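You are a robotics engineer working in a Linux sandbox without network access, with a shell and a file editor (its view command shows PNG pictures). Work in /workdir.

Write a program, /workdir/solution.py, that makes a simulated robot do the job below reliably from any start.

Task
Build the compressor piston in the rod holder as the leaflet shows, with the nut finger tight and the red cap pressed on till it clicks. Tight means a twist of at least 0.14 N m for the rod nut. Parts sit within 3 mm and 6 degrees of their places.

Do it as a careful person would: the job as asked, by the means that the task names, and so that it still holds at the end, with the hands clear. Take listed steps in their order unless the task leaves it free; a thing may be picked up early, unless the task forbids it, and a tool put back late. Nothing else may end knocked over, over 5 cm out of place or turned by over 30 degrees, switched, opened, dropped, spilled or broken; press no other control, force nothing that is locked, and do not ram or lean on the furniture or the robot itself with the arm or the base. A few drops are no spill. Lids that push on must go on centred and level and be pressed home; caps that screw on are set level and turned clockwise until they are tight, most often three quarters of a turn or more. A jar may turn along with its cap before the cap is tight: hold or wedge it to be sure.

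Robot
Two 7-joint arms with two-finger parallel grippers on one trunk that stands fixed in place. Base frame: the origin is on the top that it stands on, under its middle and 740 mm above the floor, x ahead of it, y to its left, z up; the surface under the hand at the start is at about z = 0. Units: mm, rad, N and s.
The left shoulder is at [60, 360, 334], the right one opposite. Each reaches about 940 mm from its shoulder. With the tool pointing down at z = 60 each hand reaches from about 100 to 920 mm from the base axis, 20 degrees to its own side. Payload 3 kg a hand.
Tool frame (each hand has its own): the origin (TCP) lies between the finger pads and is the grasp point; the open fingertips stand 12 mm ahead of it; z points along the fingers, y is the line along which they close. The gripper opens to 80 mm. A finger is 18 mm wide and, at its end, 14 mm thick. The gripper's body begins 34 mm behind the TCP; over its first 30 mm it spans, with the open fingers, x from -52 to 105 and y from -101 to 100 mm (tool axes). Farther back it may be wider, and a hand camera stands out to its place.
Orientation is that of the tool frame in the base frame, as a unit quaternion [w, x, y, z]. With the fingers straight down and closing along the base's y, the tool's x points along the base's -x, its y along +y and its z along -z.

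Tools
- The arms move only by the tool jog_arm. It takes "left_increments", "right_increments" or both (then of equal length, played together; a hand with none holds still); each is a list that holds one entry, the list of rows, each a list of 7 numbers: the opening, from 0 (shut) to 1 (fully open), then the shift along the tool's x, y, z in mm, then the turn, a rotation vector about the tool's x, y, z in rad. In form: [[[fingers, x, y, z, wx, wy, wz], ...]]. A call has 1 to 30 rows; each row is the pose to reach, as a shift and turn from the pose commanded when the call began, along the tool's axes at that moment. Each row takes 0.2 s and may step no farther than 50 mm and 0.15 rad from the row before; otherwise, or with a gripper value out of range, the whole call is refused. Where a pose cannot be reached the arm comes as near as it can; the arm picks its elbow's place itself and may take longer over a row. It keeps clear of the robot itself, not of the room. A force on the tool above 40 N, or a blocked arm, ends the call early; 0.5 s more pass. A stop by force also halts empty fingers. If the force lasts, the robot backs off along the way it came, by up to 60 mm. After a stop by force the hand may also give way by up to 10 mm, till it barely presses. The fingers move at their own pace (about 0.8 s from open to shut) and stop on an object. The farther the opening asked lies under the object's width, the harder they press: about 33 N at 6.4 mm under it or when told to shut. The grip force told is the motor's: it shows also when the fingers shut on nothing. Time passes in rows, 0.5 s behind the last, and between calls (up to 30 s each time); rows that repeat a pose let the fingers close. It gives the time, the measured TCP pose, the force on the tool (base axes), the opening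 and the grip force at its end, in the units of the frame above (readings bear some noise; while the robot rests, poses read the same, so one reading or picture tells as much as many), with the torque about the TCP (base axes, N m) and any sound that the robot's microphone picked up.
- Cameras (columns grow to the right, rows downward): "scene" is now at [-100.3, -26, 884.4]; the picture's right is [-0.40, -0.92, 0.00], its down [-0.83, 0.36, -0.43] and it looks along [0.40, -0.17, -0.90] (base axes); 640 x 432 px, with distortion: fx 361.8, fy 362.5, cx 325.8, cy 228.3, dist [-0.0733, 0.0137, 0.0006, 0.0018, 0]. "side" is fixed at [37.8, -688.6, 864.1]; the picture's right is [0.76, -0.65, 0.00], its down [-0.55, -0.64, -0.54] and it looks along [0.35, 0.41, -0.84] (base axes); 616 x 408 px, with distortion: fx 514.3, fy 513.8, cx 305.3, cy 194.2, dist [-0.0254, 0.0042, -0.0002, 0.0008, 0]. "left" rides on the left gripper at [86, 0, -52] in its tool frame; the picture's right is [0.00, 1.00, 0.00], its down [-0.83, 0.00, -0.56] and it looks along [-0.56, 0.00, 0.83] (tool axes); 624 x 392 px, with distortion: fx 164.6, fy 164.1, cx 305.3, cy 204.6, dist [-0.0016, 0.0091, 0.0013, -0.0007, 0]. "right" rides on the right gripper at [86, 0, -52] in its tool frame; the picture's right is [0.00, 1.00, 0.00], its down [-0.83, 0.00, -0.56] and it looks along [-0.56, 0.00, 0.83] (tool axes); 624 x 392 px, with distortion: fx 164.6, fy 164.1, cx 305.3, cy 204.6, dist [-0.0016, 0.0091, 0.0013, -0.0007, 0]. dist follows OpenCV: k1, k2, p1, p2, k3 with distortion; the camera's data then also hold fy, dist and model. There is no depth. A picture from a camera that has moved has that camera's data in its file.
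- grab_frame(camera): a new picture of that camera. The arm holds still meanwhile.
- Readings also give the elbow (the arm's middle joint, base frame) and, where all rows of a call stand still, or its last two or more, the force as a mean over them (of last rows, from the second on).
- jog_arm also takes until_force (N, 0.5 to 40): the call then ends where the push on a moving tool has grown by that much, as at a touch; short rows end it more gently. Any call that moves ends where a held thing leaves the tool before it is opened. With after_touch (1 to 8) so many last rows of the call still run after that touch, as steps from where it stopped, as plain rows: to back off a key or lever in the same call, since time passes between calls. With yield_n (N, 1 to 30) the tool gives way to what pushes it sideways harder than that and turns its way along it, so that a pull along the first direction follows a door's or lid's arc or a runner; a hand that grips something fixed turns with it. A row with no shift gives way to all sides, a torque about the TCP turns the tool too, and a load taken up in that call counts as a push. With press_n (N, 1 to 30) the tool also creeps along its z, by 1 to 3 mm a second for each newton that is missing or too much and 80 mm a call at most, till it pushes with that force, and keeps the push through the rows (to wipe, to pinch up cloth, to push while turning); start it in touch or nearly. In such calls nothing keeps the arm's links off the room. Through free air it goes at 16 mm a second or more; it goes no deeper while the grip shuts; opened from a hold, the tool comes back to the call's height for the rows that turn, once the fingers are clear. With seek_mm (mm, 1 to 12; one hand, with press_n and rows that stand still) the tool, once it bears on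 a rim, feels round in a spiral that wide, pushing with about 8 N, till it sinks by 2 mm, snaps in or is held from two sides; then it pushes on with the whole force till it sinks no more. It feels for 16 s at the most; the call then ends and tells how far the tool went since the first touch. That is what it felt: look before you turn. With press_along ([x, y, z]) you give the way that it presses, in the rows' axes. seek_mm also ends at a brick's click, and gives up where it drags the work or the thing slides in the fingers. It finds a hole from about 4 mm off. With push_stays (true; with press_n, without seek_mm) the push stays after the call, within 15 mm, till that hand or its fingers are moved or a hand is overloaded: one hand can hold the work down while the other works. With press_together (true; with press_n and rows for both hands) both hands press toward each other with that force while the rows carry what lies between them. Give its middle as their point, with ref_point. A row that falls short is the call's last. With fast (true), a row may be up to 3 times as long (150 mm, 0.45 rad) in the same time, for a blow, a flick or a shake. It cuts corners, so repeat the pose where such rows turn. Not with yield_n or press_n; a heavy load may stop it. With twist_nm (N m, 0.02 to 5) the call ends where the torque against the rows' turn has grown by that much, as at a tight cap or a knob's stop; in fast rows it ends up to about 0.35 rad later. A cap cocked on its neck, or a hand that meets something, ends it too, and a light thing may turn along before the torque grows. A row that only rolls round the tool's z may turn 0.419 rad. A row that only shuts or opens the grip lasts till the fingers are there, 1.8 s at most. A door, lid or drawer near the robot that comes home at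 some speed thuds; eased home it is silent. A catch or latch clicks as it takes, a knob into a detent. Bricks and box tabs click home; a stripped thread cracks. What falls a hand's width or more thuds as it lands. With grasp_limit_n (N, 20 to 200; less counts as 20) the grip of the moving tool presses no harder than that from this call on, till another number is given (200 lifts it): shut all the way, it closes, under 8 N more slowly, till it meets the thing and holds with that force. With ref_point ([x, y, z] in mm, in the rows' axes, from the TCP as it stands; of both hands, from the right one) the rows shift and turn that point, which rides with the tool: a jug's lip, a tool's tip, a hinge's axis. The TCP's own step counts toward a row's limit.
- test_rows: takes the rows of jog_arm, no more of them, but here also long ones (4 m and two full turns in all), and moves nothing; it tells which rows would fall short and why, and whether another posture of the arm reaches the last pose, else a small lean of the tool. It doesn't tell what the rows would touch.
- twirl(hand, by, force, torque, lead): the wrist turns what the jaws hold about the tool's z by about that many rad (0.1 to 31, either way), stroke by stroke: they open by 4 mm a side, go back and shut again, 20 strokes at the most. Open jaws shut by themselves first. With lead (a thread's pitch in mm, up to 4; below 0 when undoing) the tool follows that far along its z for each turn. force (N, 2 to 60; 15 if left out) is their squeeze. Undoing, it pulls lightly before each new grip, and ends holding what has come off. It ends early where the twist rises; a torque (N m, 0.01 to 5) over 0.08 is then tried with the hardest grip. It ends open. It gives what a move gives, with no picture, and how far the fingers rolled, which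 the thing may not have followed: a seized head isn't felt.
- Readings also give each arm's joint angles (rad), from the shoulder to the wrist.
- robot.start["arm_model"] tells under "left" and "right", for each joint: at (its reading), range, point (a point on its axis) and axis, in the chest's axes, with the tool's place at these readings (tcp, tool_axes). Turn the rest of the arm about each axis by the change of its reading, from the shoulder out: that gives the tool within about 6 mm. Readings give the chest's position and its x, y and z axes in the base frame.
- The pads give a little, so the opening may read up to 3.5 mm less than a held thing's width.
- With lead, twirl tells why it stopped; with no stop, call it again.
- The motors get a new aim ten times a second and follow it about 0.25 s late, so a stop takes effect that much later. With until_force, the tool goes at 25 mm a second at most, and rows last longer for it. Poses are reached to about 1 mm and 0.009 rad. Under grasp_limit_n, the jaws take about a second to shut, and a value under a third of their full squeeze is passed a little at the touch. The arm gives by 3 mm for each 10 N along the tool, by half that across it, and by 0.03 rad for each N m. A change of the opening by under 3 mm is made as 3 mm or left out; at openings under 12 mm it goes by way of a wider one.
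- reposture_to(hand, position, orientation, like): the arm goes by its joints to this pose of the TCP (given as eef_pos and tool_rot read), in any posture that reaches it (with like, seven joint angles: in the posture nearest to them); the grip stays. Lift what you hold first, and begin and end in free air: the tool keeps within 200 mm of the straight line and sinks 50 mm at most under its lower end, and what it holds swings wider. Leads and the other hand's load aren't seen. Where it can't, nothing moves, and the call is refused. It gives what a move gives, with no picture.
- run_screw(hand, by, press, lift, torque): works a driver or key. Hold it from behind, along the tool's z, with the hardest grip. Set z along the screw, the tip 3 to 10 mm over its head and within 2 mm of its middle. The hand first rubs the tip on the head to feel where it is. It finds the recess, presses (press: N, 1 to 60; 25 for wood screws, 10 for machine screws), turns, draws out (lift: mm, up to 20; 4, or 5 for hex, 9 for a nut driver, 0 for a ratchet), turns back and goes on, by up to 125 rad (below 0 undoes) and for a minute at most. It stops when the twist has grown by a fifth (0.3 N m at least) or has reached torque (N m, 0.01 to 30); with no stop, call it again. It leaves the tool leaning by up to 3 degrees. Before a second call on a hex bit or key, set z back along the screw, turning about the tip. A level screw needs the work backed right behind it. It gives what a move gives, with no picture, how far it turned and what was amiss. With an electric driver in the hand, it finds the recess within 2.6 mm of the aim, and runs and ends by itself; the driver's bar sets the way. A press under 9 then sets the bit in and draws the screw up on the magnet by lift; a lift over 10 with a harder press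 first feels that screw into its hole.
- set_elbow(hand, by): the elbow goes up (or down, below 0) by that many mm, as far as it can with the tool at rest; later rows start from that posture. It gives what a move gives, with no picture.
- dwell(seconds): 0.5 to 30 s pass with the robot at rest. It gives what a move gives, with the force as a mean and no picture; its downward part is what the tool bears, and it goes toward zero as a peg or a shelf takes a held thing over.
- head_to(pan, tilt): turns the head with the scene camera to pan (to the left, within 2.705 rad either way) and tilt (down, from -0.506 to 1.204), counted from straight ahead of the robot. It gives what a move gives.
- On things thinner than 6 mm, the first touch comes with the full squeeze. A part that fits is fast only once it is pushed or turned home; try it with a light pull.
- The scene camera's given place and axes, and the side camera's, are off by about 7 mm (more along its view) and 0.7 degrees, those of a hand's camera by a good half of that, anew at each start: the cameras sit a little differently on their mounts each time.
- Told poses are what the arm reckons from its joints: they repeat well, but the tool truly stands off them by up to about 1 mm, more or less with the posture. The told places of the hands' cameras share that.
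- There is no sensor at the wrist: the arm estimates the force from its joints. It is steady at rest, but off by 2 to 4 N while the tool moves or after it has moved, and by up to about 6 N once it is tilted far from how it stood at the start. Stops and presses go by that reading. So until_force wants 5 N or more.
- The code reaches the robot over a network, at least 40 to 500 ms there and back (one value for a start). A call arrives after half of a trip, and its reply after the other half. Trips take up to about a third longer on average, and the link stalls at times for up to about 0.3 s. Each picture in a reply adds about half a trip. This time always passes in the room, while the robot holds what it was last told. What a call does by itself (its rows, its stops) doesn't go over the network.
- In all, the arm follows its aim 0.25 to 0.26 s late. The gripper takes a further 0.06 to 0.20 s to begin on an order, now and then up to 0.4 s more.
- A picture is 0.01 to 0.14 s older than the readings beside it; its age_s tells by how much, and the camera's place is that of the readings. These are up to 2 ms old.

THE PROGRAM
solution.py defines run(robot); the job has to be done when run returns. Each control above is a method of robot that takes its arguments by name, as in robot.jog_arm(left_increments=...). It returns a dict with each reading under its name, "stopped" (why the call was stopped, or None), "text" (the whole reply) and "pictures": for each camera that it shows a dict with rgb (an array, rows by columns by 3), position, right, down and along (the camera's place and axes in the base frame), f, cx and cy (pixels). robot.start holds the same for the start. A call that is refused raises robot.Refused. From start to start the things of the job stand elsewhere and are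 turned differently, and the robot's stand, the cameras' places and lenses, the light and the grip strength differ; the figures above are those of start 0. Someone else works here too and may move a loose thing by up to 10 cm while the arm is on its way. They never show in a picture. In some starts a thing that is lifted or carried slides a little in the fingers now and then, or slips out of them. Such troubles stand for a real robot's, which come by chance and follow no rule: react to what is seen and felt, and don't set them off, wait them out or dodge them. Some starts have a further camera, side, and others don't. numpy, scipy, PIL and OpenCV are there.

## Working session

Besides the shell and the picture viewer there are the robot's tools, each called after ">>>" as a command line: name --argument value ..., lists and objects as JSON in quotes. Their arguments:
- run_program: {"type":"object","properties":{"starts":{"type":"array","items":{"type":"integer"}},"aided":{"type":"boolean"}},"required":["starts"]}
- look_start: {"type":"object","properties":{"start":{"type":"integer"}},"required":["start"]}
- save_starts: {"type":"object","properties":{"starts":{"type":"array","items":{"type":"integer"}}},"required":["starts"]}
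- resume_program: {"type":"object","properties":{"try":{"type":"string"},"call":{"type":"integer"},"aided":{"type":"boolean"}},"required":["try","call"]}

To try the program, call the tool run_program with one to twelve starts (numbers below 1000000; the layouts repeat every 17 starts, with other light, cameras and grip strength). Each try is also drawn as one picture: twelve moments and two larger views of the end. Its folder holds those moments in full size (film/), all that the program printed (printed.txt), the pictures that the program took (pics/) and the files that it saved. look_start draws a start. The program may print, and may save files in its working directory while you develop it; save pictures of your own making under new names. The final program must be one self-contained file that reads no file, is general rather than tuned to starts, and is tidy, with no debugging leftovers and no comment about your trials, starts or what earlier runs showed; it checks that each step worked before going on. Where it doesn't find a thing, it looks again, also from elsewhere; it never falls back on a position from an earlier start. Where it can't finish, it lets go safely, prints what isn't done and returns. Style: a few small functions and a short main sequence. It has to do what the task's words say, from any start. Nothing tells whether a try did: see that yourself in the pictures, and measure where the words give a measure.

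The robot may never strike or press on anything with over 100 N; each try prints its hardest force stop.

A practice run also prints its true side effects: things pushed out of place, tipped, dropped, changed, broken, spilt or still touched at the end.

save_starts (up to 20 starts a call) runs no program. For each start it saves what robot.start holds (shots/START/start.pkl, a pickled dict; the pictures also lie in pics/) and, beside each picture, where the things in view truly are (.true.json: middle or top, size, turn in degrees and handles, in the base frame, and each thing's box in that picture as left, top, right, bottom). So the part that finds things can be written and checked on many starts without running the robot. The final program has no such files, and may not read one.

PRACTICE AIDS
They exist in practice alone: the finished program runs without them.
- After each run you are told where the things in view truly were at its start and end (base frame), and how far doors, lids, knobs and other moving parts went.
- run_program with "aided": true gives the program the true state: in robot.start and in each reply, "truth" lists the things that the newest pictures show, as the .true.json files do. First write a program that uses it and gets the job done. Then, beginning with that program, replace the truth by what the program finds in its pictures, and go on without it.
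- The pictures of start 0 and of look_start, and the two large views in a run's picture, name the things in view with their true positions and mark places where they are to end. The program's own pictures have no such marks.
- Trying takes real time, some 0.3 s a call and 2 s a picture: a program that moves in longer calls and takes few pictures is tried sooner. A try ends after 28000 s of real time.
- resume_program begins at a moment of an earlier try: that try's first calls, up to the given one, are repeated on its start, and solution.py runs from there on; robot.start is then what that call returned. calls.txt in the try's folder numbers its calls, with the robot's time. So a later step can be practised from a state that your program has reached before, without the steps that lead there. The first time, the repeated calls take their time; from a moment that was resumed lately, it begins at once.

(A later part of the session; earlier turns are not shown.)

```bash
cd /workdir; cat dev/s1_geom.py dev/s2_vision.py
```

```text
"""Builds the compressor piston in its rod holder, with one arm and that arm's camera.

Lengths are mm and angles rad, in the base frame unless said otherwise. A pose is
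(x, y, z, yaw, lean): the tool's place, and its wrist leaning by `lean` toward `yaw`.
Discs are held at a slant, so that the rod can pass through them and clear the hand.
"""
from collections import namedtuple
from contextlib import suppress
from copy import copy

import cv2
import numpy as np
from scipy.optimize import differential_evolution, least_squares
from scipy.spatial.transform import Rotation


class Trouble(Exception):
    """A step could not be done."""


class NoWay(Trouble):
    """The arm cannot get there."""


# ---------------------------------------------------------------- geometry

def turn(axis, angle):
    """Rotation matrices about the x, y or z axis (0, 1, 2)."""
    angle = np.asarray(angle, float)
    i, j = (axis + 1) % 3, (axis + 2) % 3
    matrix = np.zeros(angle.shape + (3, 3))
    matrix[..., axis, axis] = 1
    matrix[..., i, i] = matrix[..., j, j] = np.cos(angle)
    matrix[..., j, i], matrix[..., i, j] = np.sin(angle), -np.sin(angle)
    return matrix


def attitude(yaw, lean):
    return turn(2, yaw) @ turn(1, np.asarray(lean) + np.pi)


def wrap(angle, period=2 * np.pi):
    return (angle + period / 2) % period - period / 2


def heading(yaw):
    return np.array([np.cos(yaw), np.sin(yaw)])


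def gap(one, other):
    """How far apart two places are, seen from above."""
    return np.linalg.norm(one[:2] - other[:2])


def pose_at(place, z, yaw, lean=0.0, point=(0, 0, 0)):
    """The pose that brings a point of the tool frame to a place and height."""
    return np.r_[np.r_[place[:2], z] - attitude(yaw, lean) @ point, yaw, lean]


def back_off(pose, distance):
    """A pose shifted toward the wrist, from which the camera sees past the fingers."""
    return pose + np.r_[distance * heading(pose[3]), 0, 0, 0]


def at_height(pose, z):
    pose = np.array(pose, float)
    pose[..., 2] = z
    return pose


# An obstacle is an upright prism on the table: a rectangle, grown by a radius. One long side may lean inward.
Block = namedtuple('Block', 'x y top radius yaw half_length half_width lean', defaults=(0, 0, 0, 0, 0))


def distance_to(block, points):
    local = (points - [block.x, block.y, 0]) @ turn(2, block.yaw)
    beside = np.maximum(np.abs(local[..., :2]) - [block.half_length, block.half_width], 0)
    beside = np.maximum(np.linalg.norm(beside, axis=-1) - block.radius, 0)
    upright = np.hypot(beside, np.maximum(local[..., 2] - block.top, 0))
    if not block.lean:
        return upright
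    return np.maximum(upright, local[..., 2] * np.sin(block.lean) - (local[..., 1] + block.half_width) * np.cos(block.lean))


def corners_of(block):
    ways = heading((np.arange(16) + 0.5) * np.pi / 8).T
    rim = (np.sign(ways) * [block.half_length, block.half_width] + block.radius * ways) @ turn(2, block.yaw)[:2, :2].T
    return np.array([(block.x + x, block.y + y, z) for x, y in rim for z in (0, block.top)])


# ---------------------------------------------------------------- the things

# A shape is a list of upright prisms, each solid or a hole. With 40 sides a prism is a cylinder.
Prism = namedtuple('Prism', 'bottom top length width sides x solid', defaults=(4, 0, True))


def disc(bottom, top, diameter, x=0, solid=True):
    return Prism(bottom, top, diameter, diameter, 40, x, solid)


def plate(flange, height, step, holes=False):
    bores = [disc(0, height, size, x, False) for size, x in ((12.8, 0), (7.2, -17), (7.2, 17))]
    return [disc(0, flange, 54), disc(flange, height, step), *bores[:3 if holes else 1]]


SHAPES = {
    'holder': [Prism(0, 8.5, 109, 60), Prism(8.5, 44, 60, 52), Prism(42, 44, 20.5, 15.6, solid=False),
               Prism(10, 42, 16.5, 11.6, solid=False)],
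    'rack': [Prism(0, 9.5, 164, 63.5, x=52.3), disc(9.5, 36, 32), disc(9.5, 36, 17, solid=False),
             disc(9.5, 17, 13.7, 50), disc(9.5, 17, 13.7, 80), disc(9.5, 18, 17, 112)],
    'rod': [Prism(0, 35, 16, 11), disc(35, 63, 16), disc(63, 70, 30), disc(70, 185, 12)],
    'bottom plate': plate(8, 20, 46),
    'ring carrier': plate(5, 13.5, 42),
    'band carrier': plate(5, 17, 46, True),
    'top plate': plate(10, 10, 54, True)[:1] + plate(10, 10, 54, True)[2:],
    'rider band': [disc(0, 12, 56), disc(0, 12, 47, solid=False)],
    'scraper ring': [disc(0, 8, 56), disc(0, 8, 43.5, solid=False)],
    'sealing ring': [disc(0, 8, 56), disc(0, 8, 43.5, solid=False)],
    'dowel pin': [disc(0.8, 20.4, 5.8)],
    'washer': [disc(0, 4, 23.5), disc(0, 4, 13, solid=False)],
    'nut': [Prism(0, 12, 19, 19, 6), disc(0, 12, 12, solid=False)],
    'cap': [disc(0, 12.3, 19), disc(12.3, 14, 16.5), disc(0, 9, 12, solid=False)],
}
SYMMETRY = {'band carrier': np.pi, 'top plate': np.pi, 'nut': np.pi / 3}  # parts whose yaw matters
ONE_WAY_UP = ('rod', 'bottom plate', 'ring carrier', 'band carrier', 'cap')


def height_of(kind):
    return max(p.top for p in SHAPES[kind])


def size_of(kind):
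    return max(height_of(kind), SHAPES[kind][0].length)


def assembly(members):
    """One shape from parts given as kind, x and z; what comes later in the list fills the holes of what came before."""
    return [p._replace(x=p.x + x, bottom=p.bottom + z, top=p.top + z) for kind, x, z in members for p in SHAPES[kind]]


def is_inside(shape, points):
    filled = np.zeros(points.shape[:-1], bool)
    for p in shape:
        flat = (points[..., :2] - [p.x, 0]) / [p.length / 2, p.width / 2]
        reach = (flat @ heading(np.arange(p.sides) * 2 * np.pi / p.sides)).max(-1)
        within = (reach < (0.99 if p.solid else 1.01)) & (points[..., 2] > p.bottom) & (points[..., 2] < p.top)
        filled = filled | within if p.solid else filled & ~within
    return filled


def visible_edges(shape, eye):
    """Short pieces of the edges and outlines that can be seen from a point, in the shape's own frame."""
    pieces = []
    for p in shape:
        angles = (np.arange(p.sides + 1) - 0.5) * 2 * np.pi / p.sides
        rim = [p.x, 0] + heading(angles).T / np.cos(np.pi / p.sides) * [p.length / 2, p.width / 2]
        levels = (p.bottom, p.top) if p.solid or p.bottom == 0 else (p.top,)
        lines = [(np.r_[a, z], np.r_[b, z]) for z in levels for a, b in zip(rim, rim[1:])]
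        if p.sides == 40 and p.length < 28:
            lines = lines[::2 if p.length > 9 else 4]
        if p.solid:
            bearings = np.angle((rim - eye[:2]) @ [1, 1j] / (([p.x, 0] - eye[:2]) @ [1, 1j]))
            lines += [(np.r_[c, p.bottom], np.r_[c, p.top]) for c in rim[[bearings.argmin(), bearings.argmax()]]]
        for a, b in lines:
            ends = np.linspace(a, b, int(np.linalg.norm(b - a) / 5) + 2)
            pieces += zip(ends, ends[1:])
    pieces = np.array(pieces)
    middles = pieces.mean(1, keepdims=True)
    rays = (eye - middles) / np.linalg.norm(eye - middles, axis=-1, keepdims=True)
    return pieces[~is_inside(shape, middles + rays * np.geomspace(0.6, 150, 24)[:, None]).any(1)]


def placed(points, where):
    """Points of a shape that is at `where`: its foot's x, y and z, its yaw, and its pitch toward that yaw."""
    return points @ (turn(2, where[3]) @ turn(1, where[4])).T + where[:3]


def resting(kind, place, yaw, pitch):
    """Where a part is whose middle is over a place and whose lowest point is on the table."""
    lowest = min(z * np.cos(pitch) - p.length / 2 * abs(np.sin(pitch)) for p in SHAPES[kind] for z in p[:2])
    return np.r_[place[:2] - heading(yaw) * np.sin(pitch) * height_of(kind) / 2, -lowest, yaw, pitch]


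# ---------------------------------------------------------------- seeing

def sample(image, pixels):
    """An image's values at pixels given as column + i row; zero outside it."""
    flat = pixels.reshape(len(pixels), -1)
    values = cv2.remap(image, flat.real.astype(np.float32), flat.imag.astype(np.float32), cv2.INTER_LINEAR)
    return values.reshape(pixels.shape + image.shape[2:])


def ramp(values, low, high):
    return np.clip((values - low) / (high - low), 0, 1)


def colour_masks(colours):
    """How well each pixel matches the bare table, the fixtures and each kind of part."""
    light, warm, green = np.moveaxis(colours, -1, 0).astype(np.float32)
    usual = cv2.medianBlur(np.uint8(np.clip(128 + 100 * light, 0, 255)), 71) / np.float32(100) - 1.28
    light = light - np.clip(usual, -0.35, 0.25)
    bare = 1 - ramp(np.linalg.norm([light / 0.35, warm / 0.25, green / 0.15], axis=0), 0.45, 1)
    grey = (1 - bare) * ramp(warm, 0.6, 0.45) * ramp(np.abs(green), 0.1, 0.06)
    yellow = ramp(warm, 0.3, 0.55) * ramp(green, 0.02, 0.08)
    return dict.fromkeys(SHAPES, grey) | {
        'bare': bare, 'grey': grey, 'rod': grey * ramp(warm, 0.03, 0.2), 'nut': yellow, 'scraper ring': yellow,
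        'holder': ramp(green, 0.06, 0.14) * ramp(warm, 0.45, 0.3),
        'cream': ramp(light, 0, 0.2) * ramp(warm, 0.12, 0.22) * ramp(warm, 0.75, 0.6),
        'cap': ramp(green, -0.12, -0.22),
        'rider band': ramp(warm, 0.2, 0.35) * ramp(green, 0.03, -0.02) * ramp(light, 0.2, 0),
        'sealing ring': ramp(light, -0.15, -0.4) * ramp(warm, 0.3, 0.2)}


class Picture:
    def __init__(self, data, mount):
        """`mount` is the camera's shift and turn from where it is told to be; it may be refined later."""
        self.data, self.mount = data, mount
        self.origin = np.array(data['position'], float)
        self.axes = np.array([data['right'], data['down'], data['along']], float)
        rgb = cv2.GaussianBlur(data['rgb'].astype(np.float32), (0, 0), 0.6)
        slopes = cv2.Scharr(rgb, -1, 1, 0, scale=1 / 32) + 1j * cv2.Scharr(rgb, -1, 0, 1, scale=1 / 32)
        edges = (slopes ** 2).sum(-1)
        edges /= cv2.dilate(np.abs(edges), np.ones((3, 3))) + 15
        self.edges = np.dstack([edges.real, edges.imag])
        colours = np.log(rgb + 8) @ np.float32([[1 / 3, 1, -0.5], [1 / 3, 0, 1], [1 / 3, -1, -0.5]])
        table = colours[..., 1] < np.percentile(colours[..., 1], 40)
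        self.colours = colours - np.median(colours[table], 0)  # light, warm and green, compared with the table
        self.clear = np.ones(rgb.shape[:2], np.float32)

    def seen_from(self, pose):
        """The same picture in a level frame that stands at the tool and shares its yaw."""
        other = copy(self)
        other.origin, other.axes = (self.origin - pose[:3]) @ turn(2, pose[3]), self.axes @ turn(2, pose[3])
        return other

    def only(self, kind):
        """The same picture with only those edges that border on this part's colour."""
        other = copy(self)
        other.edges = self.edges * cv2.dilate(colour_masks(self.colours)[kind], np.ones((5, 5)))[..., None]
        return other

    def past(self, bodies):
        """An image that is one where the table can be seen past the fingers and these bodies, given by their corners."""
        clear = self.clear.copy()
        for corners in bodies:
            pixels = self.project(corners)
            cv2.fillConvexPoly(clear, cv2.convexHull(np.int32(np.c_[pixels.real, pixels.imag])), 0)
        return cv2.erode(clear, np.ones((5, 5)))[..., None].repeat(3, -1)

    def project(self, points, mount=None):
        mount = self.mount if mount is None else mount
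        seen = ((points - self.origin) @ self.axes.T - mount[:3]) @ Rotation.from_rotvec(mount[3:]).as_matrix()
        spot = (seen[..., 0] + 1j * seen[..., 1]) / np.maximum(seen[..., 2], 1)
        k1, k2, p1, p2, k3 = self.data.get('dist', np.zeros(5))
        r2, skew = np.minimum(np.abs(spot) ** 2, 6), p2 + 1j * p1
        spot = spot * (1 + r2 * (k1 + r2 * (k2 + r2 * k3))) + 2 * r2 * skew + spot ** 2 * np.conj(skew)
        column = self.data['cx'] + self.data['f'] * spot.real
        return column + 1j * (self.data['cy'] + self.data.get('fy', self.data['f']) * spot.imag)

    def edges_of(self, shape, where):
        return visible_edges(shape, (self.origin - where[:3]) @ turn(2, where[3]) @ turn(1, where[4]))

    def match(self, pieces, span):
        """Slide these edges by up to `span` pixels to where the picture shows them, then each one on its own.

        Gives the pixels found, the directions across them, their strengths, and the strengths before the own slides.
        """
        ends = self.project(pieces)
        spots, across = ends.mean(1)[:, None], 1j * np.exp(1j * np.angle(np.diff(ends)))

        def strength(pixels):
            return (sample(self.edges, pixels) @ [1, 1j] * np.conj(across) ** 2).real

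        steps = np.arange(-span, span + 1)
        shifts = (steps + 1j * steps[:, None]).ravel()
        spots = spots + shifts[strength(spots + shifts).sum(0).argmax()]
        profile = strength(spots + across * np.arange(-2, 3))
        peak = (profile[:, 1:4] * [0.8, 1, 0.8]).argmax(1)
        before, top, after = (profile[np.arange(len(peak)), peak + k] for k in range(3))
        offset = peak - 1 + np.clip((after - before) / np.maximum(4 * top - 2 * before - 2 * after, 0.01), -1, 1)
        return spots[:, 0] + across[:, 0] * offset, across[:, 0], np.clip(top, 0, 1), profile[:, 2]


Fit = namedtuple('Fit', 'where share score')


def judge(pictures, shape, where, span=0):
    """How well the pictures show a shape there: the share of its edges seen, and those seen less those missed."""
    seen = np.concatenate([p.match(placed(p.edges_of(shape, where), where), span)[3] for p in pictures]).clip(0, 1)
    return Fit(where, seen.mean(), (seen - 0.3).sum())


def fit(pictures, shape, guess, spread, span, mount_spread=np.zeros(6)):
    """Move a shape from a guess till its edges lie on those in the pictures; may also refine the camera's mount."""
    mount = pictures[0].mount
    start, spread = np.r_[guess, mount], np.r_[spread, mount_spread]
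    scale, steps = np.diag(spread)[spread > 0], np.zeros((spread > 0).sum())
    where = start[:5]
    for slide in (span, min(span, 2), 0, 0):
        edges = [p.edges_of(shape, where) for p in pictures]
        found = [p.match(placed(e, where), slide) for p, e in zip(pictures, edges)]

        def misfit(steps):
            state = start + steps @ scale
            errors = [((p.project(placed(e.mean(1), state), state[5:]) - spots) / across).real * strength / 0.4
                      for p, e, (spots, across, strength, _) in zip(pictures, edges, found)]
            return np.concatenate(errors + [steps])

        steps = least_squares(misfit, steps, loss='soft_l1', xtol=1e-3).x
        where, mount[:] = np.split(start + steps @ scale, [5])
    return judge(pictures, shape, where)


def locate(pictures, kind, guess, span):
    """Fit a level part near a guess, whatever its yaw."""
    shape, spread = SHAPES[kind], [10, 10, 0, 0.2 * (kind in SYMMETRY), 0]
    best = fit(pictures, shape, guess, spread, span)
    if kind in SYMMETRY:
        turned = [judge(pictures, shape, best.where + [0, 0, 0, a, 0]) for a in np.arange(0, SYMMETRY[kind], 0.13)]
        best = fit(pictures, shape, max(turned, key=lambda f: f.score).where, spread, 1)
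    return best


def locate_rod(pictures, place):
    """Fit the rod near a place, however it may have fallen; it is so shiny that its silhouette tells more than its edges."""
    stations = [(z, 8 if z < 63 else 6) for z in range(3, 185, 7)] + [(66.5, 15)] * 3
    points = np.array([[[(0, side * (radius + out), z - 92) for side in (-1, 1)] for z, radius in stations]
                       + [[(0, 0, side * (92 + out)) for side in (-1, 1)]] * 2 for out in (-2.5, 3.5)])
    masks = [np.dstack([m['rod'], m['rod'] * (1 - m['cream'])]) for m in (colour_masks(p.colours) for p in pictures)]

    def misfit(states):
        spots = np.einsum('nij,abcj->nabci', turn(2, states[3]) @ turn(1, states[4]), points) + states[:3].T[:, None, None, None]
        seen = np.mean([sample(mask, picture.project(spots)) for picture, mask in zip(pictures, masks)], 0)
        sunk = np.maximum(92 * np.abs(np.cos(states[4])) - states[2], 0)
        return (seen[:, 1] - seen[:, 0]).max(-2).min(-1).mean(-1) + sunk / 100

    def best(middle, spread):
        return differential_evolution(misfit, np.c_[middle - spread, middle + spread], popsize=40, maxiter=120, tol=0.002, seed=0,
                                      polish=False, vectorized=True, updating='deferred')

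    rough = [best(np.r_[place, 45, yaw, np.pi / 2], np.r_[70, 70, 35, 0.4, 0.85]) for yaw in np.arange(8) * np.pi / 4]
    rough.sort(key=lambda result: result.fun)
    result = min((best(result.x, np.r_[20, 20, 8, 0.08, 0.15]) for result in rough[:2]), key=lambda result: result.fun)
    return Fit(np.r_[placed(np.array([0, 0, -92]), result.x), result.x[3:]], -result.fun, -result.fun)


def locate_stray(pictures, kind, place):
    """Fit a part near a place, however it may have come to rest; level stances are the likelier ones."""
    if kind == 'rod':
        return locate_rod(pictures, place)
    pictures, shape, fits = [picture.only(kind) for picture in pictures], SHAPES[kind], []
    span = 10 + int(size_of(kind) / 5)
    for step in range(11 if kind in ONE_WAY_UP else 6):
        pitch, level = step * np.pi / 10, step % 5 == 0
        guesses = [resting(kind, place, yaw, pitch) for yaw in np.arange(0, 2 * np.pi, 0.3)]
        guess = max(guesses, key=lambda where: judge(pictures[:2], shape, where, span).score)
        found = fit(pictures, shape, guess, [20, 20, 8, 0.3, 0.2 * (not level)], span)
        if level or abs(wrap(found.where[4], np.pi)) > 0.13:
            fits.append((found.score * (1 + 0.1 * level), found))
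    where = max(fits, key=lambda pair: pair[0])[1].where
    on_table = resting(kind, place, *where[3:])[2]
    where[2] = on_table if where[2] < on_table + 3.5 else where[2]
    return fit(pictures, shape, where, [3, 3, 0, 0.05, 0], 2)


class Plan:
    """The table from above, blended from several pictures, in cells of 2 mm; what the bodies hide is left out."""

    def __init__(self, pictures, middle, bodies=()):
        self.grid = np.stack(np.meshgrid(np.arange(0, 680, 2), middle + np.arange(-620, 620, 2), 6, indexing='ij'), -1)[:, :, 0]
        total, weights = 0, 1e-9
        for picture in pictures:
            pixels = picture.project(self.grid)
            weight = sample(picture.past(bodies), pixels)
            weight /= 1 + (np.linalg.norm(self.grid[..., :2] - picture.origin[:2], axis=-1, keepdims=True) / 100) ** 4
            total, weights = total + weight * sample(picture.colours, pixels), weights + weight
        self.colours = total / weights
        self.masks = colour_masks(self.colours)

    def score(self, mask, inside, outside):
        """For each cell, how well the mask fills one footprint round it and bare table another."""
        filled, bare = (cv2.filter2D(self.masks[name], -1, np.float32(kernel / kernel.sum()), borderType=cv2.BORDER_CONSTANT)
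                        for name, kernel in ((mask, inside), ('bare', outside)))
        return filled * bare

    def peaks(self, score, least):
        peaks = (score == cv2.dilate(score, np.ones((17, 17)))) & (score > least)
        return [self.grid[i, j, :2] for i, j in np.argwhere(peaks)[np.argsort(-score[peaks])]]

    def rounds(self, mask, hole, radius):
        """The places of all round things of this colour and size, best first."""
        r = np.hypot(*np.mgrid[-50:51:2, -50:51:2])
        return self.peaks(self.score(mask, (r >= hole) & (r <= radius), (r < hole - 8) * 3 | (np.abs(r - radius - 10) < 5)), 0.7)

    def changes(self, earlier, kind):
        """The places at which something of this part's colour has turned up since an earlier plan, best first."""
        near = np.ones((3, 3))
        beyond = np.maximum(self.colours - cv2.dilate(earlier.colours, near), cv2.erode(earlier.colours, near) - self.colours)
        changed = ramp((beyond / [0.35, 0.25, 0.15]).max(-1), 0.25, 0.7) * self.masks[kind]
        return self.peaks(cv2.GaussianBlur(changed, (0, 0), min(size_of(kind) / 5, 16)), 0.03)

    def oblong(self, mask, length, width, yaws, open_behind=False):
        """The best place and yaw for a rectangle of this colour, and its score."""
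        reach, best = int(length / 4 + 20), (0, None)
        cells = np.moveaxis(np.mgrid[-reach:reach + 1, -reach:reach + 1], 0, -1) * 2.0
        for yaw in yaws:
            along, across = np.moveaxis(cells @ turn(2, yaw)[:2, :2], -1, 0)
            beyond = np.maximum(np.abs(along) - length / 2, np.abs(across) - width / 2)
            score = self.score(mask, beyond < 0, (beyond > 2) & (beyond < 16) & (across < (0 if open_behind else width)))
            if score.max() > best[0]:
                best = score.max(), np.r_[self.grid.reshape(-1, 3)[score.argmax(), :2], 0, yaw, 0]
        return best


def plate_face(pictures, place):
    """Whether a plate has dowel holes, how light it is, and its place and yaw."""
    angles = np.arange(36) * np.pi / 18
    circle = np.c_[heading(angles).T, np.zeros(36)]
    middles = np.r_[place, 14] + np.c_[np.mgrid[-13:14, -13:14].reshape(2, -1).T, np.zeros(27 * 27)]
    holes, lights = [], []
    for picture in pictures:
        pixels = picture.project(np.r_[place, 14] + 45 * circle)
        if sample(np.ones_like(picture.colours), pixels).min() == 1:
            bore = middles[sample(picture.colours, picture.project(middles[:, None] + 4 * circle))[..., 0].mean(1).argmin()]
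            light = sample(picture.colours, picture.project(bore + 17 * circle))[:, 0]
            holes.append(np.median(light) - np.maximum(light[:18], light[18:]))
            lights.append(np.median(light))
    holes = np.max(holes + [np.zeros(18)], 0)
    return holes.max() > 0.16, np.mean(lights or [1]), np.r_[place, 0, angles[holes.argmax()], 0]
```

```bash
cd /workdir; cat dev/shim.py dev/inject.py dev/lg dev/mk; cat dev/mkres; cat dev/res.py; ls runs | tail -8
```

```text
# ---- development only: logs every call and keeps every picture
import pickle as _pickle, traceback as _tb, time as _time
class _Log:
    def __init__(s, robot):
        s.robot = robot; s.start = robot.start; s.Refused = robot.Refused; s.n = 0; s.f = open('log.txt', 'w'); s.last = robot.start
        _pickle.dump({k: v for k, v in robot.start.items()}, open('start.pkl', 'wb'))
    def __getattr__(s, name):
        def call(**kw):
            s.n += 1
            side = kw.get('hand') or (kw.get('camera') if kw.get('camera') in ('left', 'right') else 'left' if 'left_increments' in kw else 'right')
            extra = {k: (np.round(v, 2).tolist() if isinstance(v, (list, float)) else v) for k, v in kw.items() if 'incr' not in k and k not in ('position', 'orientation', 'hand')}
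            who = '/'.join(f.name for f in _tb.extract_stack()[:-1] if 'solution' in f.filename and f.name not in ('run', 'move', '<listcomp>', '<lambda>', '_run'))
            try: r = getattr(s.robot, name)(**kw)
            except s.Refused as e:
                s.n -= 1
                print('REFUSED', name, side, extra, e, file=s.f, flush=True); raise
            if name == 'grab_frame':
                l = s.last
                _pickle.dump(dict(pic=r['pictures'][kw['camera']], p=np.array(l[side + '_eef_pos']), R=Rotation.from_quat(np.roll(l[side + '_tool_rot'], -1)).as_matrix(), w=l[side + '_gripper_width'], truth=r.get('truth'), who=who), open('p%03d.pkl' % s.n, 'wb'))
                print(s.n, 'PIC', who, file=s.f, flush=True)
            elif 'time' in r and side + '_eef_pos' in r:
                s.last = r
                known = ('time', 'left_', 'right_', 'chest', 'head', 'left joints', 'right joints', 'stops so', 'stopped in')
                rest = [l for l in r['text'].split('\n') if not l.startswith(known)]
                print(s.n, name, side[0], who, 't', r['time'], 'p', r[side + '_eef_pos'], 'w', r[side + '_gripper_width'], 'F', r[side + '_ft_force'],
                      'q', np.round(r[side + '_joint angles'], 2).tolist(), extra or '', ' | '.join(rest), '' if not r.get('stopped') or 'as much as was asked' in r['stopped'] else 'STOP ' + r['stopped'][:110], file=s.f, flush=True)
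            elif 'every row is in reach' not in r['text']: print(s.n, name, extra, r['text'][:300], file=s.f, flush=True)
            return r
        return call
_run = run
def note(*a):
    print(*[np.round(x, 2).tolist() if isinstance(x, (np.ndarray, float, np.floating)) else x for x in a], file=_LOG.f, flush=True)
def run(robot):
    global _LOG
    _LOG = _Log(robot); t = _time.process_time()
    _run(_LOG)
    print('robot time', _LOG.last['time'], 'calls', _LOG.n, 'cpu', round(_time.process_time() - t))

# ---- development only: opens the fingers on purpose, to practise finding dropped parts
import random
_LAST = 17
_CHANCE = {'rod': 0.15, 'dowel pin': 0.35, 'washer': 0.5, 'nut': 0.5, 'cap': 0.5, None: 0.35}
_pick = Errand.pick
def _dropping_pick(self):
    first = not hasattr(self, '_seen'); self._seen = True
    _pick(self)
    if not hasattr(random, '_seeded'): random.seed(int(abs(self.bench.stack[0] * 1e4))); random._seeded = True
    if first and random.random() < _CHANCE.get(self.kind, _CHANCE[None]):
        arm = self.arm; up = at_height(arm.pose, CARRY)
        out = self.bench.stack[:2] + 75 * (arm.pose[:2] - self.bench.stack[:2]) / gap(arm.pose, self.bench.stack)
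        if random.random() < 0.4: corners = [up]
        else: arm.leave(); corners = [np.r_[out, CARRY, arm.pose[3:]]]
        poses = arm.path([arm.pose, *corners], 40, 0.125); poses = np.r_[poses, poses[-1:], poses[-1:]][:28]
        k = random.randrange(max(1, len(poses) - 2))
        rows = arm.rows(poses[:k + 3])
        for r in rows[arm.side + '_increments'][0][k:]: r[0] = min(1, (arm.width + 12) / 80)
        arm.read(arm.robot.jog_arm(**rows)); arm.robot.dwell(seconds=1)
        raise Trouble('TEST DROP at %s' % arm.position.round())
Errand.pick = _dropping_pick
_build_in = build_in
def build_in(bench, step):
    if len(bench.built) >= _LAST: raise Trouble('TEST END')
    _build_in(bench, step)
#!/bin/bash
# lg RUN [from-pattern]: the notes of a run
sed -n "/${2:-.}/,\$p" /workdir/runs/$1*/log.txt | grep -vE "^[0-9]+ |loose" | sed 's/stopped in row [0-9]* ([a-z]* hand): //; s/the force on the tool changed by as much as was asked.*/F/; s/; the commanded pose.*//' | cut -c1-150
#!/bin/bash
cd /workdir; cat dev/s1_geom.py dev/s2_vision.py dev/s3_motion.py dev/s4_job.py dev/shim.py ${1:+dev/$1.py} > solution.py; python -c "import ast;ast.parse(open('solution.py').read())"; python -m pyflakes solution.py 2>/dev/null; wc -l solution.py
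#!/bin/bash
# mkres RUN CALL [MORE] [PIN]
cd /workdir; dev/mk res; echo "_RUN, _CALL, _MORE, _PIN = '$1', $2, ${3:-1}, ${4:-1}" >> solution.py

# ---- development only: goes on from a moment of a logged run, with a search for the part in hand
import re as _re, glob as _glob
def _run(robot):
    d = _glob.glob('/workdir/runs/%s*' % _RUN)[0]; L = open(d + '/log.txt').read()
    L = L[:_re.search(r'^%d ' % (_CALL + 1), L, _re.M).start()] if _re.search(r'^%d ' % (_CALL + 1), L, _re.M) else L
    L = L[:max(m.end() for m in _re.finditer(r'^(\d+) .*$', L, _re.M) if int(m.group(1)) <= _CALL)]
    mounts = [np.array(eval(x)) / [1, 1, 1, 1e3, 1e3, 1e3] for x in _re.findall(r'^mount (\[.*\])', L, _re.M)]
    holders = [np.array(eval(x)) for x in _re.findall(r'^holder (\[.*\])', L, _re.M)]
    arms = [Arm(robot, 'right'), Arm(robot, 'left')]; arms = arms if holders[0][1] < 0 else arms[::-1]
    bench = Bench(arms, round(holders[0][1] / 2) * 2)
    for a, m, h in zip(arms, mounts, holders): a.mount, a.holder = m, np.r_[h[:3], round(h[3] / (np.pi / 2)) * np.pi / 2 if abs(h[3] + 1.57) < 0.011 else h[3], 0]
    ns = [int(n) for n in _re.findall(r'^(\d+) PIC survey/overview', L, _re.M)][-3:]
    def pic(n):
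        class R:
            def grab_frame(s, camera): return {'pictures': {camera: _pickle.load(open(d + '/p%03d.pkl' % n, 'rb'))['pic']}}
        a = copy(arms[0]); a.robot = R(); return a.look()
    b = copy(bench); b.overview = lambda: [pic(n) for n in ns]; b.work_with = b.view = lambda *a: None
    b.calibrate = lambda *a: setattr(b, 'stack', arms[0].holder); b.survey()
    for k in ('fixed', 'leaflet', 'rack', 'first_plan', 'stack', 'loose'): setattr(bench, k, getattr(b, k))
    done = len(_re.findall(r'^STEP', L, _re.M)) - 1; bench.built = STEPS[:done]
    taken = [s.kind for s in STEPS[:done + 1]]
    bench.loose = [p for p in bench.loose if p.slot and p.kind not in taken]
    if taken.count('dowel pin') == 1: bench.loose.append(Part('dowel pin', seat_of(IN_RACK[_PIN], bench.rack), IN_RACK[_PIN]))
    last = _re.findall(r'^\d+ jog_arm (.) ', L, _re.M)[-1]; bench.arm = next(a for a in arms if a.side[0] == last); bench.surveys = 3
    _init = Errand.__init__
    def init(s, bench, step): _init(s, bench, step); s.claimed = len(bench.built) == done
    Errand.__init__ = init
    try:
        for step in STEPS[done:done + _MORE]: build_in(bench, step)
        print('done')
    except Trouble as t: print('Stopped', t)
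040_start135
040_start143
041_start136
041_start137
041_start138
041_start139
041_start140
041_start141
```

```bash
cd /workdir; dev/lg 041_start138 STEP | head -80; echo ------; dev/lg 041_start140 STEP | tail -50; echo -----; dev/lg 041_start141 STEP | tail -70
```

```text
STEP rod 0 10
  spot rod [522.97, 451.16, 10.0, -1.15, 0.0] 0.48 1.75
  grasp left Hold(leans=(0,), point=(0, 0, 0), height=156, opening=44, width=11.5) [0.79, -0.0, -0.0]
  spot rod [523.26, 451.29, 10.0, -1.15, 0.0] 0.45 0.31
  width 11.5
TROUBLE TEST DROP at [404. 282. 255.]
  search rod [[342.0, 350.0], [523.26, 451.29]] 1
  inspect rod [342.0, 350.0] [377.5, 379.35, 26.99, 3.73, 1.7] 0.62 0.62
  grasp right Hold(leans=(0, 0.25, 0.5, -0.25, -0.45), point=(-2, 0, 5), height=100, opening=36, width=None) [0.33, -0.25, 1.46]
  width 11.5
  search rod [[390.0, 298.0], [276.0, 108.0], [362.0, 416.0], [523.26, 451.29]] 3
  inspect rod [276.0, 108.0] [309.67, 165.44, 33.67, 4.2, 1.72] 0.65 0.65
  grasp right Hold(leans=(0, 0.25, 0.5, -0.25, -0.45), point=(-2, 0, 5), height=100, opening=36, width=None) [1.06, -0.25, 1.47]
  width 11.5
  search rod [[392.0, 298.0], [274.0, 78.0], [523.26, 451.29]] 2
  inspect rod [274.0, 78.0] [312.07, 141.16, 24.41, 4.18, 1.68] 0.65 0.65
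  grasp right Hold(leans=(0, 0.25, 0.5, -0.25, -0.45), point=(-2, 0, 5), height=100, opening=36, width=None) [1.04, -0.25, 1.43]
  width 11.5
  search rod [[278.0, 112.0], [392.0, 298.0], [232.0, 228.0], [184.0, 426.0], [523.26, 451.29]] 4
  inspect rod [184.0, 426.0] [155.84, 402.89, 2.45, 1.09, 1.54] 0.17 0.17
  spot rod [522.51, 451.62, 10.0, -1.15, 0.0] 0.37 0.82
  grasp left Hold(leans=(0,), point=(0, 0, 0), height=156, opening=44, width=11.5) [0.0, -0.0, -0.0]
  spot rod [522.82, 451.65, 10.0, -1.15, 0.0] 0.37 0.31
  width 0.0
TROUBLE it is not between the fingers
  search rod [[278.0, 114.0], [390.0, 298.0], [362.0, 418.0], [522.82, 451.65]] 3
  inspect rod [362.0, 418.0] [384.54, 329.93, 12.39, 1.9, 1.52] 0.13 0.13
  inspect rod [278.0, 114.0] [306.55, 163.99, 24.81, 4.2, 1.68] 0.62 0.62
  grasp right Hold(leans=(0, 0.25, 0.5, -0.25, -0.45), point=(-2, 0, 5), height=100, opening=36, width=None) [1.06, -0.25, 1.43]
  width 11.5
  search rod [[392.0, 298.0], [272.0, 80.0], [522.82, 451.65]] 2
  inspect rod [272.0, 80.0] [310.21, 143.4, 20.36, 4.18, 1.65] 0.67 0.67
  grasp right Hold(leans=(0, 0.25, 0.5, -0.25, -0.45), point=(-2, 0, 5), height=100, opening=36, width=None) [1.04, -0.25, 1.4]
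  width 11.5
  search rod [[392.0, 298.0], [276.0, 106.0], [232.0, 228.0], [182.0, 426.0], [522.82, 451.65]] 4
  inspect rod [182.0, 426.0] [157.94, 406.41, 26.39, 1.09, 1.67] 0.16 0.16
  inspect rod [276.0, 106.0] [308.75, 160.96, 25.32, 4.18, 1.69] 0.65 0.65
  grasp right Hold(leans=(0, 0.25, 0.5, -0.25, -0.45), point=(-2, 0, 5), height=100, opening=36, width=None) [1.04, -0.25, 1.44]
  width 11.5
  search rod [[274.0, 82.0], [392.0, 298.0], [362.0, 418.0], [522.82, 451.65]] 3
  inspect rod [362.0, 418.0] [370.96, 385.06, 11.8, 2.08, 0.71] 0.16 0.16
  inspect rod [274.0, 82.0] [310.08, 144.82, 18.49, 4.2, 1.64] 0.67 0.67
  grasp right Hold(leans=(0, 0.25, 0.5, -0.25, -0.45), point=(-2, 0, 5), height=100, opening=36, width=None) [1.05, -0.25, 1.39]
  width 11.5
  search rod [[258.0, 110.0], [390.0, 298.0], [522.82, 451.65]] 2
  inspect rod [258.0, 110.0] [288.6, 161.2, 24.63, 4.19, 1.69] 0.61 0.61
  grasp right Hold(leans=(0, 0.25, 0.5, -0.25, -0.45), point=(-2, 0, 5), height=100, opening=36, width=None) [1.05, -0.25, 1.44]
  width 11.5
------
  width 11.5
  gauge 23.1
  held [-0.19, 1.24, -0.26, 0.0, 0.0] 0.41
  lower [0.0, 0.0, 0.0, 0.0, 0.0] [-0.24, 0.32, 30.3] F
  lower [1.8, 0.0, 0.0, 0.0, 0.0] [0.06, -0.08, 30.8] F
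  lower [0.9, 1.56, 0.0, 0.0, 0.0] [0.56, -0.24, 30.7] F
  lower [-0.9, 1.56, 0.0, 0.0, 0.0] [0.16, -0.34, 30.7] F
  lower [-1.8, 0.0, 0.0, 0.0, 0.0] [0.66, -0.18, 30.6] F
  lower [-0.9, -1.56, 0.0, 0.0, 0.0] [-0.04, 0.08, 30.7] F
  lower [0.9, -1.56, 0.0, 0.0, 0.0] [-0.64, -0.22, 31.3] F
  spin 0.15 [1.0, 0.04, 31.1]
  spin -0.0 [-0.74, 0.02, 30.7]
  spin -0.15 [-0.15, 0.48, 24.8]
  lower [0.0, 0.0, 0.0, 0.0, 0.0] [0.25, -0.52, 0.2] F
  pat 0.3 F
STEP bottom plate 0 80
  spot bottom plate [379.98, 337.05, 0.0, 1.05, 0.0] 0.49 0.96
  grasp left Hold(leans=(0.72,), point=(-8, 0, 11), height=13, opening=66, width=45.1) [0.52, 0.72, 0.72]
  spot bottom plate [379.81, 337.02, 0.0, 1.05, 0.0] 0.47 0.17
  width 45.3
  held [0.19, -0.55, -7.7, 0.0, 0.0] 0.47
  lower [0.0, 0.0, 0.0, 0.0, 0.0] [0.05, -0.06, 0.56] F
  pat 0.14 F
STEP rider band 0 88
  spot rider band [367.93, -96.24, 0.0, 0.0, 0.0] 0.69 0.25
  grasp left Hold(leans=(0.72, 0.82), point=(-8, 0, 11), height=4, opening=72, width=55) [-2.36, 0.72, 0.72]
  spot rider band [367.8, -96.33, 0.0, 0.0, 0.0] 0.58 0.16
  width 55.2
  held [-1.02, -0.73, -1.89, 0.0, 0.0] 0.57
  lower [0.0, 0.0, 0.0, 0.0, 0.0] [0.49, -0.49, 0.46] F
  pat -0.06 F
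STEP ring carrier 0 100
  spot ring carrier [287.71, 313.78, 0.0, 0.17, 0.0] 0.56 0.37
  grasp left Hold(leans=(0.72, 0.82, 0.9), point=(-8, 0, 11), height=8, opening=66, width=40.8) [1.05, 0.72, 0.72]
  spot ring carrier [287.66, 314.0, 0.0, 0.17, 0.0] 0.52 0.23
  width 40.9
TROUBLE TEST DROP at [314. 281. 255.]
  search ring carrier [[368.0, 296.0], [396.0, 460.0], [234.0, 394.0], [300.0, 502.0], [370.0, 298.0], [182.0, 544.0], [244.0, 400.0]] 4
  inspect ring carrier [368.0, 296.0] [366.75, 296.22, 18.47, 5.11, 2.88] 0.55 66.02
  grasp left Hold(leans=(0, 0.25, 0.5, -0.25, -0.45), point=(-2, 0, 5), height=2.5, opening=74, width=None) [-1.7, -0.45, 2.92]
  width 52.9
TROUBLE the hand finds no way there
TROUBLE the hand finds no way there
TROUBLE the hand finds no way there
TROUBLE the hand finds no way there
TROUBLE the hand finds no way there
TROUBLE the hand finds no way there
TROUBLE the hand finds no way there
TROUBLE the hand finds no way there
TROUBLE the hand finds no way there
-----
  held [-0.09, 0.52, -2.71, 0.0, 0.0] 0.56
  lower [0.0, 0.0, 0.0, 0.0, 0.0] [0.65, 0.2, -0.15] F
  pat 0.24 F
STEP ring carrier 0 127
  spot ring carrier [212.06, 121.92, 0.0, 2.79, 0.0] 0.66 1.94
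  grasp right Hold(leans=(0.72, 0.82, 0.9), point=(-8, 0, 11), height=8, opening=66, width=40.8) [0.52, 0.72, 0.72]
  spot ring carrier [211.85, 121.78, 0.0, 2.79, 0.0] 0.62 0.25
  width 40.9
TROUBLE TEST DROP at [213. 122. 218.]
  search ring carrier [[212.0, 114.0], [372.0, -130.0], [212.0, 120.0]] 2
  inspect ring carrier [212.0, 114.0] [210.28, 121.44, 0.0, 0.14, 0.0] 0.6 137.74
  spot ring carrier [209.52, 121.16, 0.0, 0.14, 0.0] 0.63 0.82
  grasp right Hold(leans=(0.72, 0.82, 0.9), point=(-8, 0, 11), height=8, opening=66, width=40.8) [0.26, 0.72, 0.72]
  spot ring carrier [209.79, 121.12, 0.0, 0.14, 0.0] 0.63 0.28
  width 40.9
  held [-0.23, 0.46, -0.98, 0.0, 0.0] 0.57
  lower [0.0, 0.0, 0.0, 0.0, 0.0] [-0.38, -0.29, -0.34] F
  pat -0.26 F
STEP sealing ring 0 132
  spot sealing ring [212.59, -425.05, 0.0, 0.0, 0.0] 0.61 3.57
  grasp right Hold(leans=(0.72, 0.82), point=(-8, 0, 11), height=3, opening=72, width=55) [-0.52, 0.72, 0.72]
  spot sealing ring [212.35, -424.8, 0.0, 0.0, 0.0] 0.54 0.34
  width 55.3
TROUBLE TEST DROP at [ 214. -425.  255.]
  search sealing ring [[368.0, -140.0], [212.0, -422.0]] 1
  inspect sealing ring [368.0, -140.0] [361.88, -140.97, 28.0, 1.82, 1.57] 0.08 -61.9
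  inspect sealing ring [212.0, -422.0] [209.66, -423.25, 0.0, 0.78, 0.0] 0.59 107.45
  spot sealing ring [208.56, -422.94, 0.0, 0.78, 0.0] 0.6 1.14
  grasp right Hold(leans=(0.72, 0.82), point=(-8, 0, 11), height=3, opening=72, width=55) [-0.52, 0.72, 0.72]
  spot sealing ring [208.69, -422.99, 0.0, 0.78, 0.0] 0.54 0.14
  width 54.9
TROUBLE the arm stopped: the held thing left the tool
  search sealing ring [[360.0, -234.0], [210.0, -428.0], [210.0, -420.0]] 2
  inspect sealing ring [360.0, -234.0] [355.81, -246.82, 27.12, 1.59, 1.32] 0.3 -0.72
  inspect sealing ring [210.0, -428.0] [209.54, -422.87, 0.0, 4.83, 0.0] 0.58 105.28
  spot sealing ring [208.47, -422.46, 0.0, 4.83, 0.0] 0.61 1.14
  grasp right Hold(leans=(0.72, 0.82), point=(-8, 0, 11), height=3, opening=72, width=55) [-0.52, 0.72, 0.72]
  spot sealing ring [208.02, -422.44, 0.0, 4.83, 0.0] 0.55 0.46
  width 54.9
  held [0.95, 0.02, -1.62, 0.0, 0.0] 0.6
TROUBLE the arm stopped: the held thing left the tool
  pat -7.56 None thudthud
  search sealing ring [[370.0, -132.0], [458.0, -218.0], [452.0, -220.0]] 2
  inspect sealing ring [458.0, -218.0] [452.11, -218.92, 0.0, 1.83, 0.0] 0.53 86.06
  drag right [439.94, -286.32, 24.0, -0.26, 0.0] [439.94, -341.32, 24.0, -0.26, 0.0] -3.7
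TROUBLE the arm stopped: the force on the tool passed its limit at 40 N (the readings are from after the stop)
  search sealing ring [[458.0, -222.0], [370.0, -140.0], [452.0, -220.0]] 2
  inspect sealing ring [458.0, -222.0] [452.35, -219.52, 0.0, 0.5, 0.0] 0.5 73.48
  drag right [440.19, -286.92, 24.0, -0.26, 0.0] [440.19, -341.92, 24.0, -0.26, 0.0] -4.0
TROUBLE neither hand could take it where it lay
  search sealing ring [[458.0, -226.0], [452.0, -226.0]] 1
  inspect sealing ring [452.0, -226.0] [452.11, -224.92, 0.0, 2.39, 0.0] 0.53 85.21
  drag right [428.61, -287.62, 24.0, -0.52, 0.0] [428.61, -342.62, 24.0, -0.52, 0.0] -4.1
TROUBLE neither hand could take it where it lay
  search sealing ring [[370.0, -134.0], [460.0, -238.0], [452.0, -240.0]] 2
  inspect sealing ring [460.0, -238.0] [452.95, -239.22, 0.0, 2.37, 0.0] 0.54 88.0
  drag right [429.79, -303.67, 24.0, -0.26, 0.0] [402.29, -351.31, 24.0, -0.26, 0.0] -3.9
TROUBLE neither hand could take it where it lay
  search sealing ring [[454.0, -250.0], [366.0, -140.0], [446.0, -250.0]] 2
  inspect sealing ring [454.0, -250.0] [446.99, -249.4, 0.0, 4.64, 0.0] 0.52 82.71
  drag right [423.49, -312.11, 24.0, -0.52, 0.0] [423.49, -367.11, 24.0, -0.52, 0.0] -4.1
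TROUBLE neither hand could take it where it lay
  search sealing ring [[452.0, -260.0], [360.0, -234.0], [446.0, -260.0]] 2
  inspect sealing ring [452.0, -260.0] [446.81, -260.7, 0.0, 4.86, 0.0] 0.55 91.51
  drag right [423.31, -323.4, 24.0, -0.52, 0.0] [423.31, -378.4, 24.0, -0.52, 0.0] -3.6
TROUBLE neither hand could take it where it lay
  search sealing ring [[370.0, -132.0], [454.0, -270.0], [448.0, -270.0]] 2
  inspect sealing ring [454.0, -270.0] [448.09, -269.04, 0.0, 0.5, 0.0] 0.55 93.68
  drag right [424.59, -331.74, 24.0, -0.52, 0.0] [424.59, -386.74, 24.0, -0.52, 0.0] -3.8
TROUBLE neither hand could take it where it lay
```

```bash
cd /workdir; cat dev/why.py; cat dev/t16.py; cat dev/plan.py | head -60; cat /tmp/ed.py
```

```text
from plan import *
def why(arm,routes,blocks):
    self=arm
    joints, short = follow(self.side, self.joints, self.path(routes, 70, 0.25))
    sl=np.minimum(joints - LOWEST, HIGHEST - joints)
    fingers = [(6, x, side * (self.opening / 2 + 7), z, 8) for side in (-1, 1) for x in (-4, 4) for z in (6, -15)]
    balls = np.r_[BALLS, fingers]
    centres, radii = spheres(self.side, joints, balls), balls[:, 4]
    R=np.array([(distance_to(block, centres[:, :, 8:]) - radii[8:] - 8*(balls[8:,0]<6)) for block in blocks])
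    others = np.c_[spheres(self.other, np.array(self.reply[self.other + '_joint angles']), BALLS), BALLS[:, 4]]
    fixed = np.r_[MAST, others[:12]]
    G=np.array([(np.linalg.norm(centres[:, :, 8:] - b[:3], axis=-1) - radii[8:] - b[3]) for b in fixed])
    S=np.array([(np.linalg.norm(centres[:, :, 18:] - centres[:, :, k:k + 1], axis=-1) - radii[18:] - radii[k]) for k in range(8)])
    out=[]
    for i in range(len(routes)):
        a=lambda M:(int(M.min()),tuple(int(x) for x in np.unravel_index(M.argmin(),M.shape)))
        out.append((min(sl[i].min()*50,R[:,i].min()-3,G[:,i].min()-10,S[:,i].min()-10,centres[i,:,8:21,2].min()-110,(0.08-short[i])*300),f"yaw {np.degrees(routes[i][-1][3]):.0f} lean {routes[i][-1][4]:.2f} short {short[i]:.2f} slack {sl[i].min():.2f} j{np.unravel_index(sl[i].argmin(),sl[i].shape)[1]+1} room {a(R[:,i])} fixed {a(G[:,i])} self {a(S[:,i])} low {centres[i,:,8:23,2].min():.0f} n {joints.shape[1]}"))
    return out
def best(arm,choices,blocks,n=8):
    ways=np.array([[arm.pose,*w] for c in np.array(choices) for w in arm.crossings(c)]); o=why(arm,ways,blocks)
    o=[max(o[k:k+6]) for k in range(0,len(o),6)]
    for m,t in sorted(o,reverse=True)[:n]: print('  %.1f'%m,t)
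from why import *
b=bench_of(7); b.built=STEPS[:3]; Arm.look=lambda self:None
b.far.park(b.blocks())
part=next(p for p in b.loose if gap(p.where,np.array([169,271]))<5); b.loose=[p for p in b.loose if p is not part and p.kind not in ('rod','bottom plate')]
e=Errand(b,STEPS[3])
b.near.bumps=[np.r_[170,270,40,y,l] for y in (-1.3,-0.8,-0.3) for l in (0.72,0.9)]*2
ap=Arm.approach
def approach(self,choices,blocks,penalties=0.0):
    print(self.side,len(choices)); 
    if 20<len(choices)<300 and self.side=='right': best(self,choices,blocks,5)
    return ap(self,choices,blocks,penalties)
Arm.approach=approach
b.drag_out=lambda p:None
print(e.reach_for(part,YAWS), b.arm.side, e.hold, b.arm.joints.round(2))
"""planner offline: best cost for every pick of every layout"""
from fake import *
from truths import things
import sys
note=lambda *a:print(*a) if a[0]=="  drag" else None
exec(open('/workdir/dev/s2_vision.py').read()); exec(open('/workdir/dev/s4_job.py').read())
NAME={'rod washer':'washer','rod nut':'nut','thread cap':'cap','piston rod':'rod'}
def bench_of(s):
    T=things(s); A=s in (0,5,14); side='right' if A else 'left'; hy=-180 if A else 220
    r=Fake(s); arm=Arm(r,side); far=Arm(r,arm.other)
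    b=Bench([arm,far],hy); b.work_with(arm); b.holder=b.stack=arm.holder=far.holder=np.array([360,hy,0,-np.pi/2,0.])
    leaf=next((t for t in T if t['name']=='leaflet'),None)
    yaw=np.radians(leaf['yaw']) if leaf else -np.pi/2; c=np.array(leaf['centre'][:2]) if leaf else np.array([580,hy-200 if A else -70.])
    behind=heading(yaw+np.pi/2); foot=c-behind*97
    rod=next(t for t in T if t['name']=='piston rod'); b.rack=np.r_[rod['centre'][:2],0,np.radians(rod['yaw']),0]
    b.fixed=[WALL]+blocks_of(SHAPES['holder'],b.holder)+[Block(*(foot+behind*97),270,0,yaw,215,105,0.46)]+blocks_of(SHAPES['rack'],b.rack)
    b.loose=[Part(m.kind,seat_of(m,b.rack),m) for m in IN_RACK]
    for t in T:
        k=NAME.get(t['name'],t['name'])
        if k in SHAPES and k not in ('rod','dowel pin','washer'): b.loose.append(Part(k,np.r_[t['centre'][:2],0,0,0.]))
    return b
CAPS={9:(284,206),12:(294,220),5:(414,-282),7:(432,208),0:(346,-278)}
def try_layout(s):
    b=bench_of(s); out=[]; r=b.arm.robot
    if s in CAPS: b.loose.append(Part('cap',np.r_[CAPS[s],0,0,0.]))
    class Seen(Exception): pass
    costs=[]
    ch=Arm.choose
    def choose(self,routes,blocks,penalties=0.0,limit=np.inf):
        route=ch(self,routes,blocks,penalties,limit)
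        if route is not None: costs.append(self.last[[np.allclose(r,route) for r in routes].index(True)])
        return route
    stn=Arm.strain
    def strain(self,*a): self.last=stn(self,*a); return self.last
    Arm.strain=strain; Arm.choose=choose; Arm.look=lambda self:None
    b.overview(); b.work_with(b.far)
    for v in [((0,-150),430,0,0.35),((0,150),430,0,0.35),((-30, 0), 170, 0, 0.72), ((30, 60), 260, -1.5, 0.72), ((-30, -40), 170, 1.5, 0.72), ((-130, 0), 160, 0, 0)]: b.view(b.stack,*v)
    out.append('cal %.1f'%max(costs))
    for st in STEPS:
        e=Errand(b,st); costs.clear()
        if not any(p.kind==st.kind for p in b.loose): out.append('?'); b.built.append(st); continue
        part=b.claim(st.kind,False)
        try:
            def take(part):
                part=part._replace(where=part.where+[0,0,0,np.random.rand()*(st.kind=='nut'),0])
                yaw,lean=e.reach_for(part,YAWS)
                if st.kind=='nut': yaw,lean=e.reach_for(part,YAWS)
                hold=e.hold; e.held=Held(hold.point + attitude(0, lean).T @ [0, 0, -hold.height], part.where[3] - yaw, lean); e.offered=True; return lean
            lean=take(part)
            if e.hold.leans is MAKESHIFT:
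                pl=b.free_places(); e.move_aside()
                out.append('(%s%.2f %.1f)'%('F' if b.arm is b.far else '',lean,max(costs))); costs.clear()
                take(Part(e.kind,np.r_[pl[0],0,0]))
            arm=b.arm
            e.aim=lambda:None; e.check_grip=lambda:None; e.lower=lambda yaw:None
            e.place()
            if st.kind=='nut': r.twirl=lambda **k:r.reply(); e.tighten()
            e.is_seated(); out.append(('F' if arm is b.far else '')+'%.1f'%max(costs))
        except Trouble as t: out.append('X:'+'/'.join(f.name for f in __import__('traceback').extract_tb(t.__traceback__)[1:]))
        b.built.append(st)
import re
def sub(f,a,b):
    s=open(f).read(); assert s.count(a)==1,(f,a,s.count(a)); open(f,'w').write(s.replace(a,b))
def between(f,a,b,new):
    s=open(f).read(); i=s.index(a); j=s.index(b,i+1); open(f,'w').write(s[:i]+new+s[j:])
M='/workdir/dev/s3_motion.py'; J='/workdir/dev/s4_job.py'; V='/workdir/dev/s2_vision.py'; G='/workdir/dev/s1_geom.py'; S='/workdir/dev/shim.py'
```

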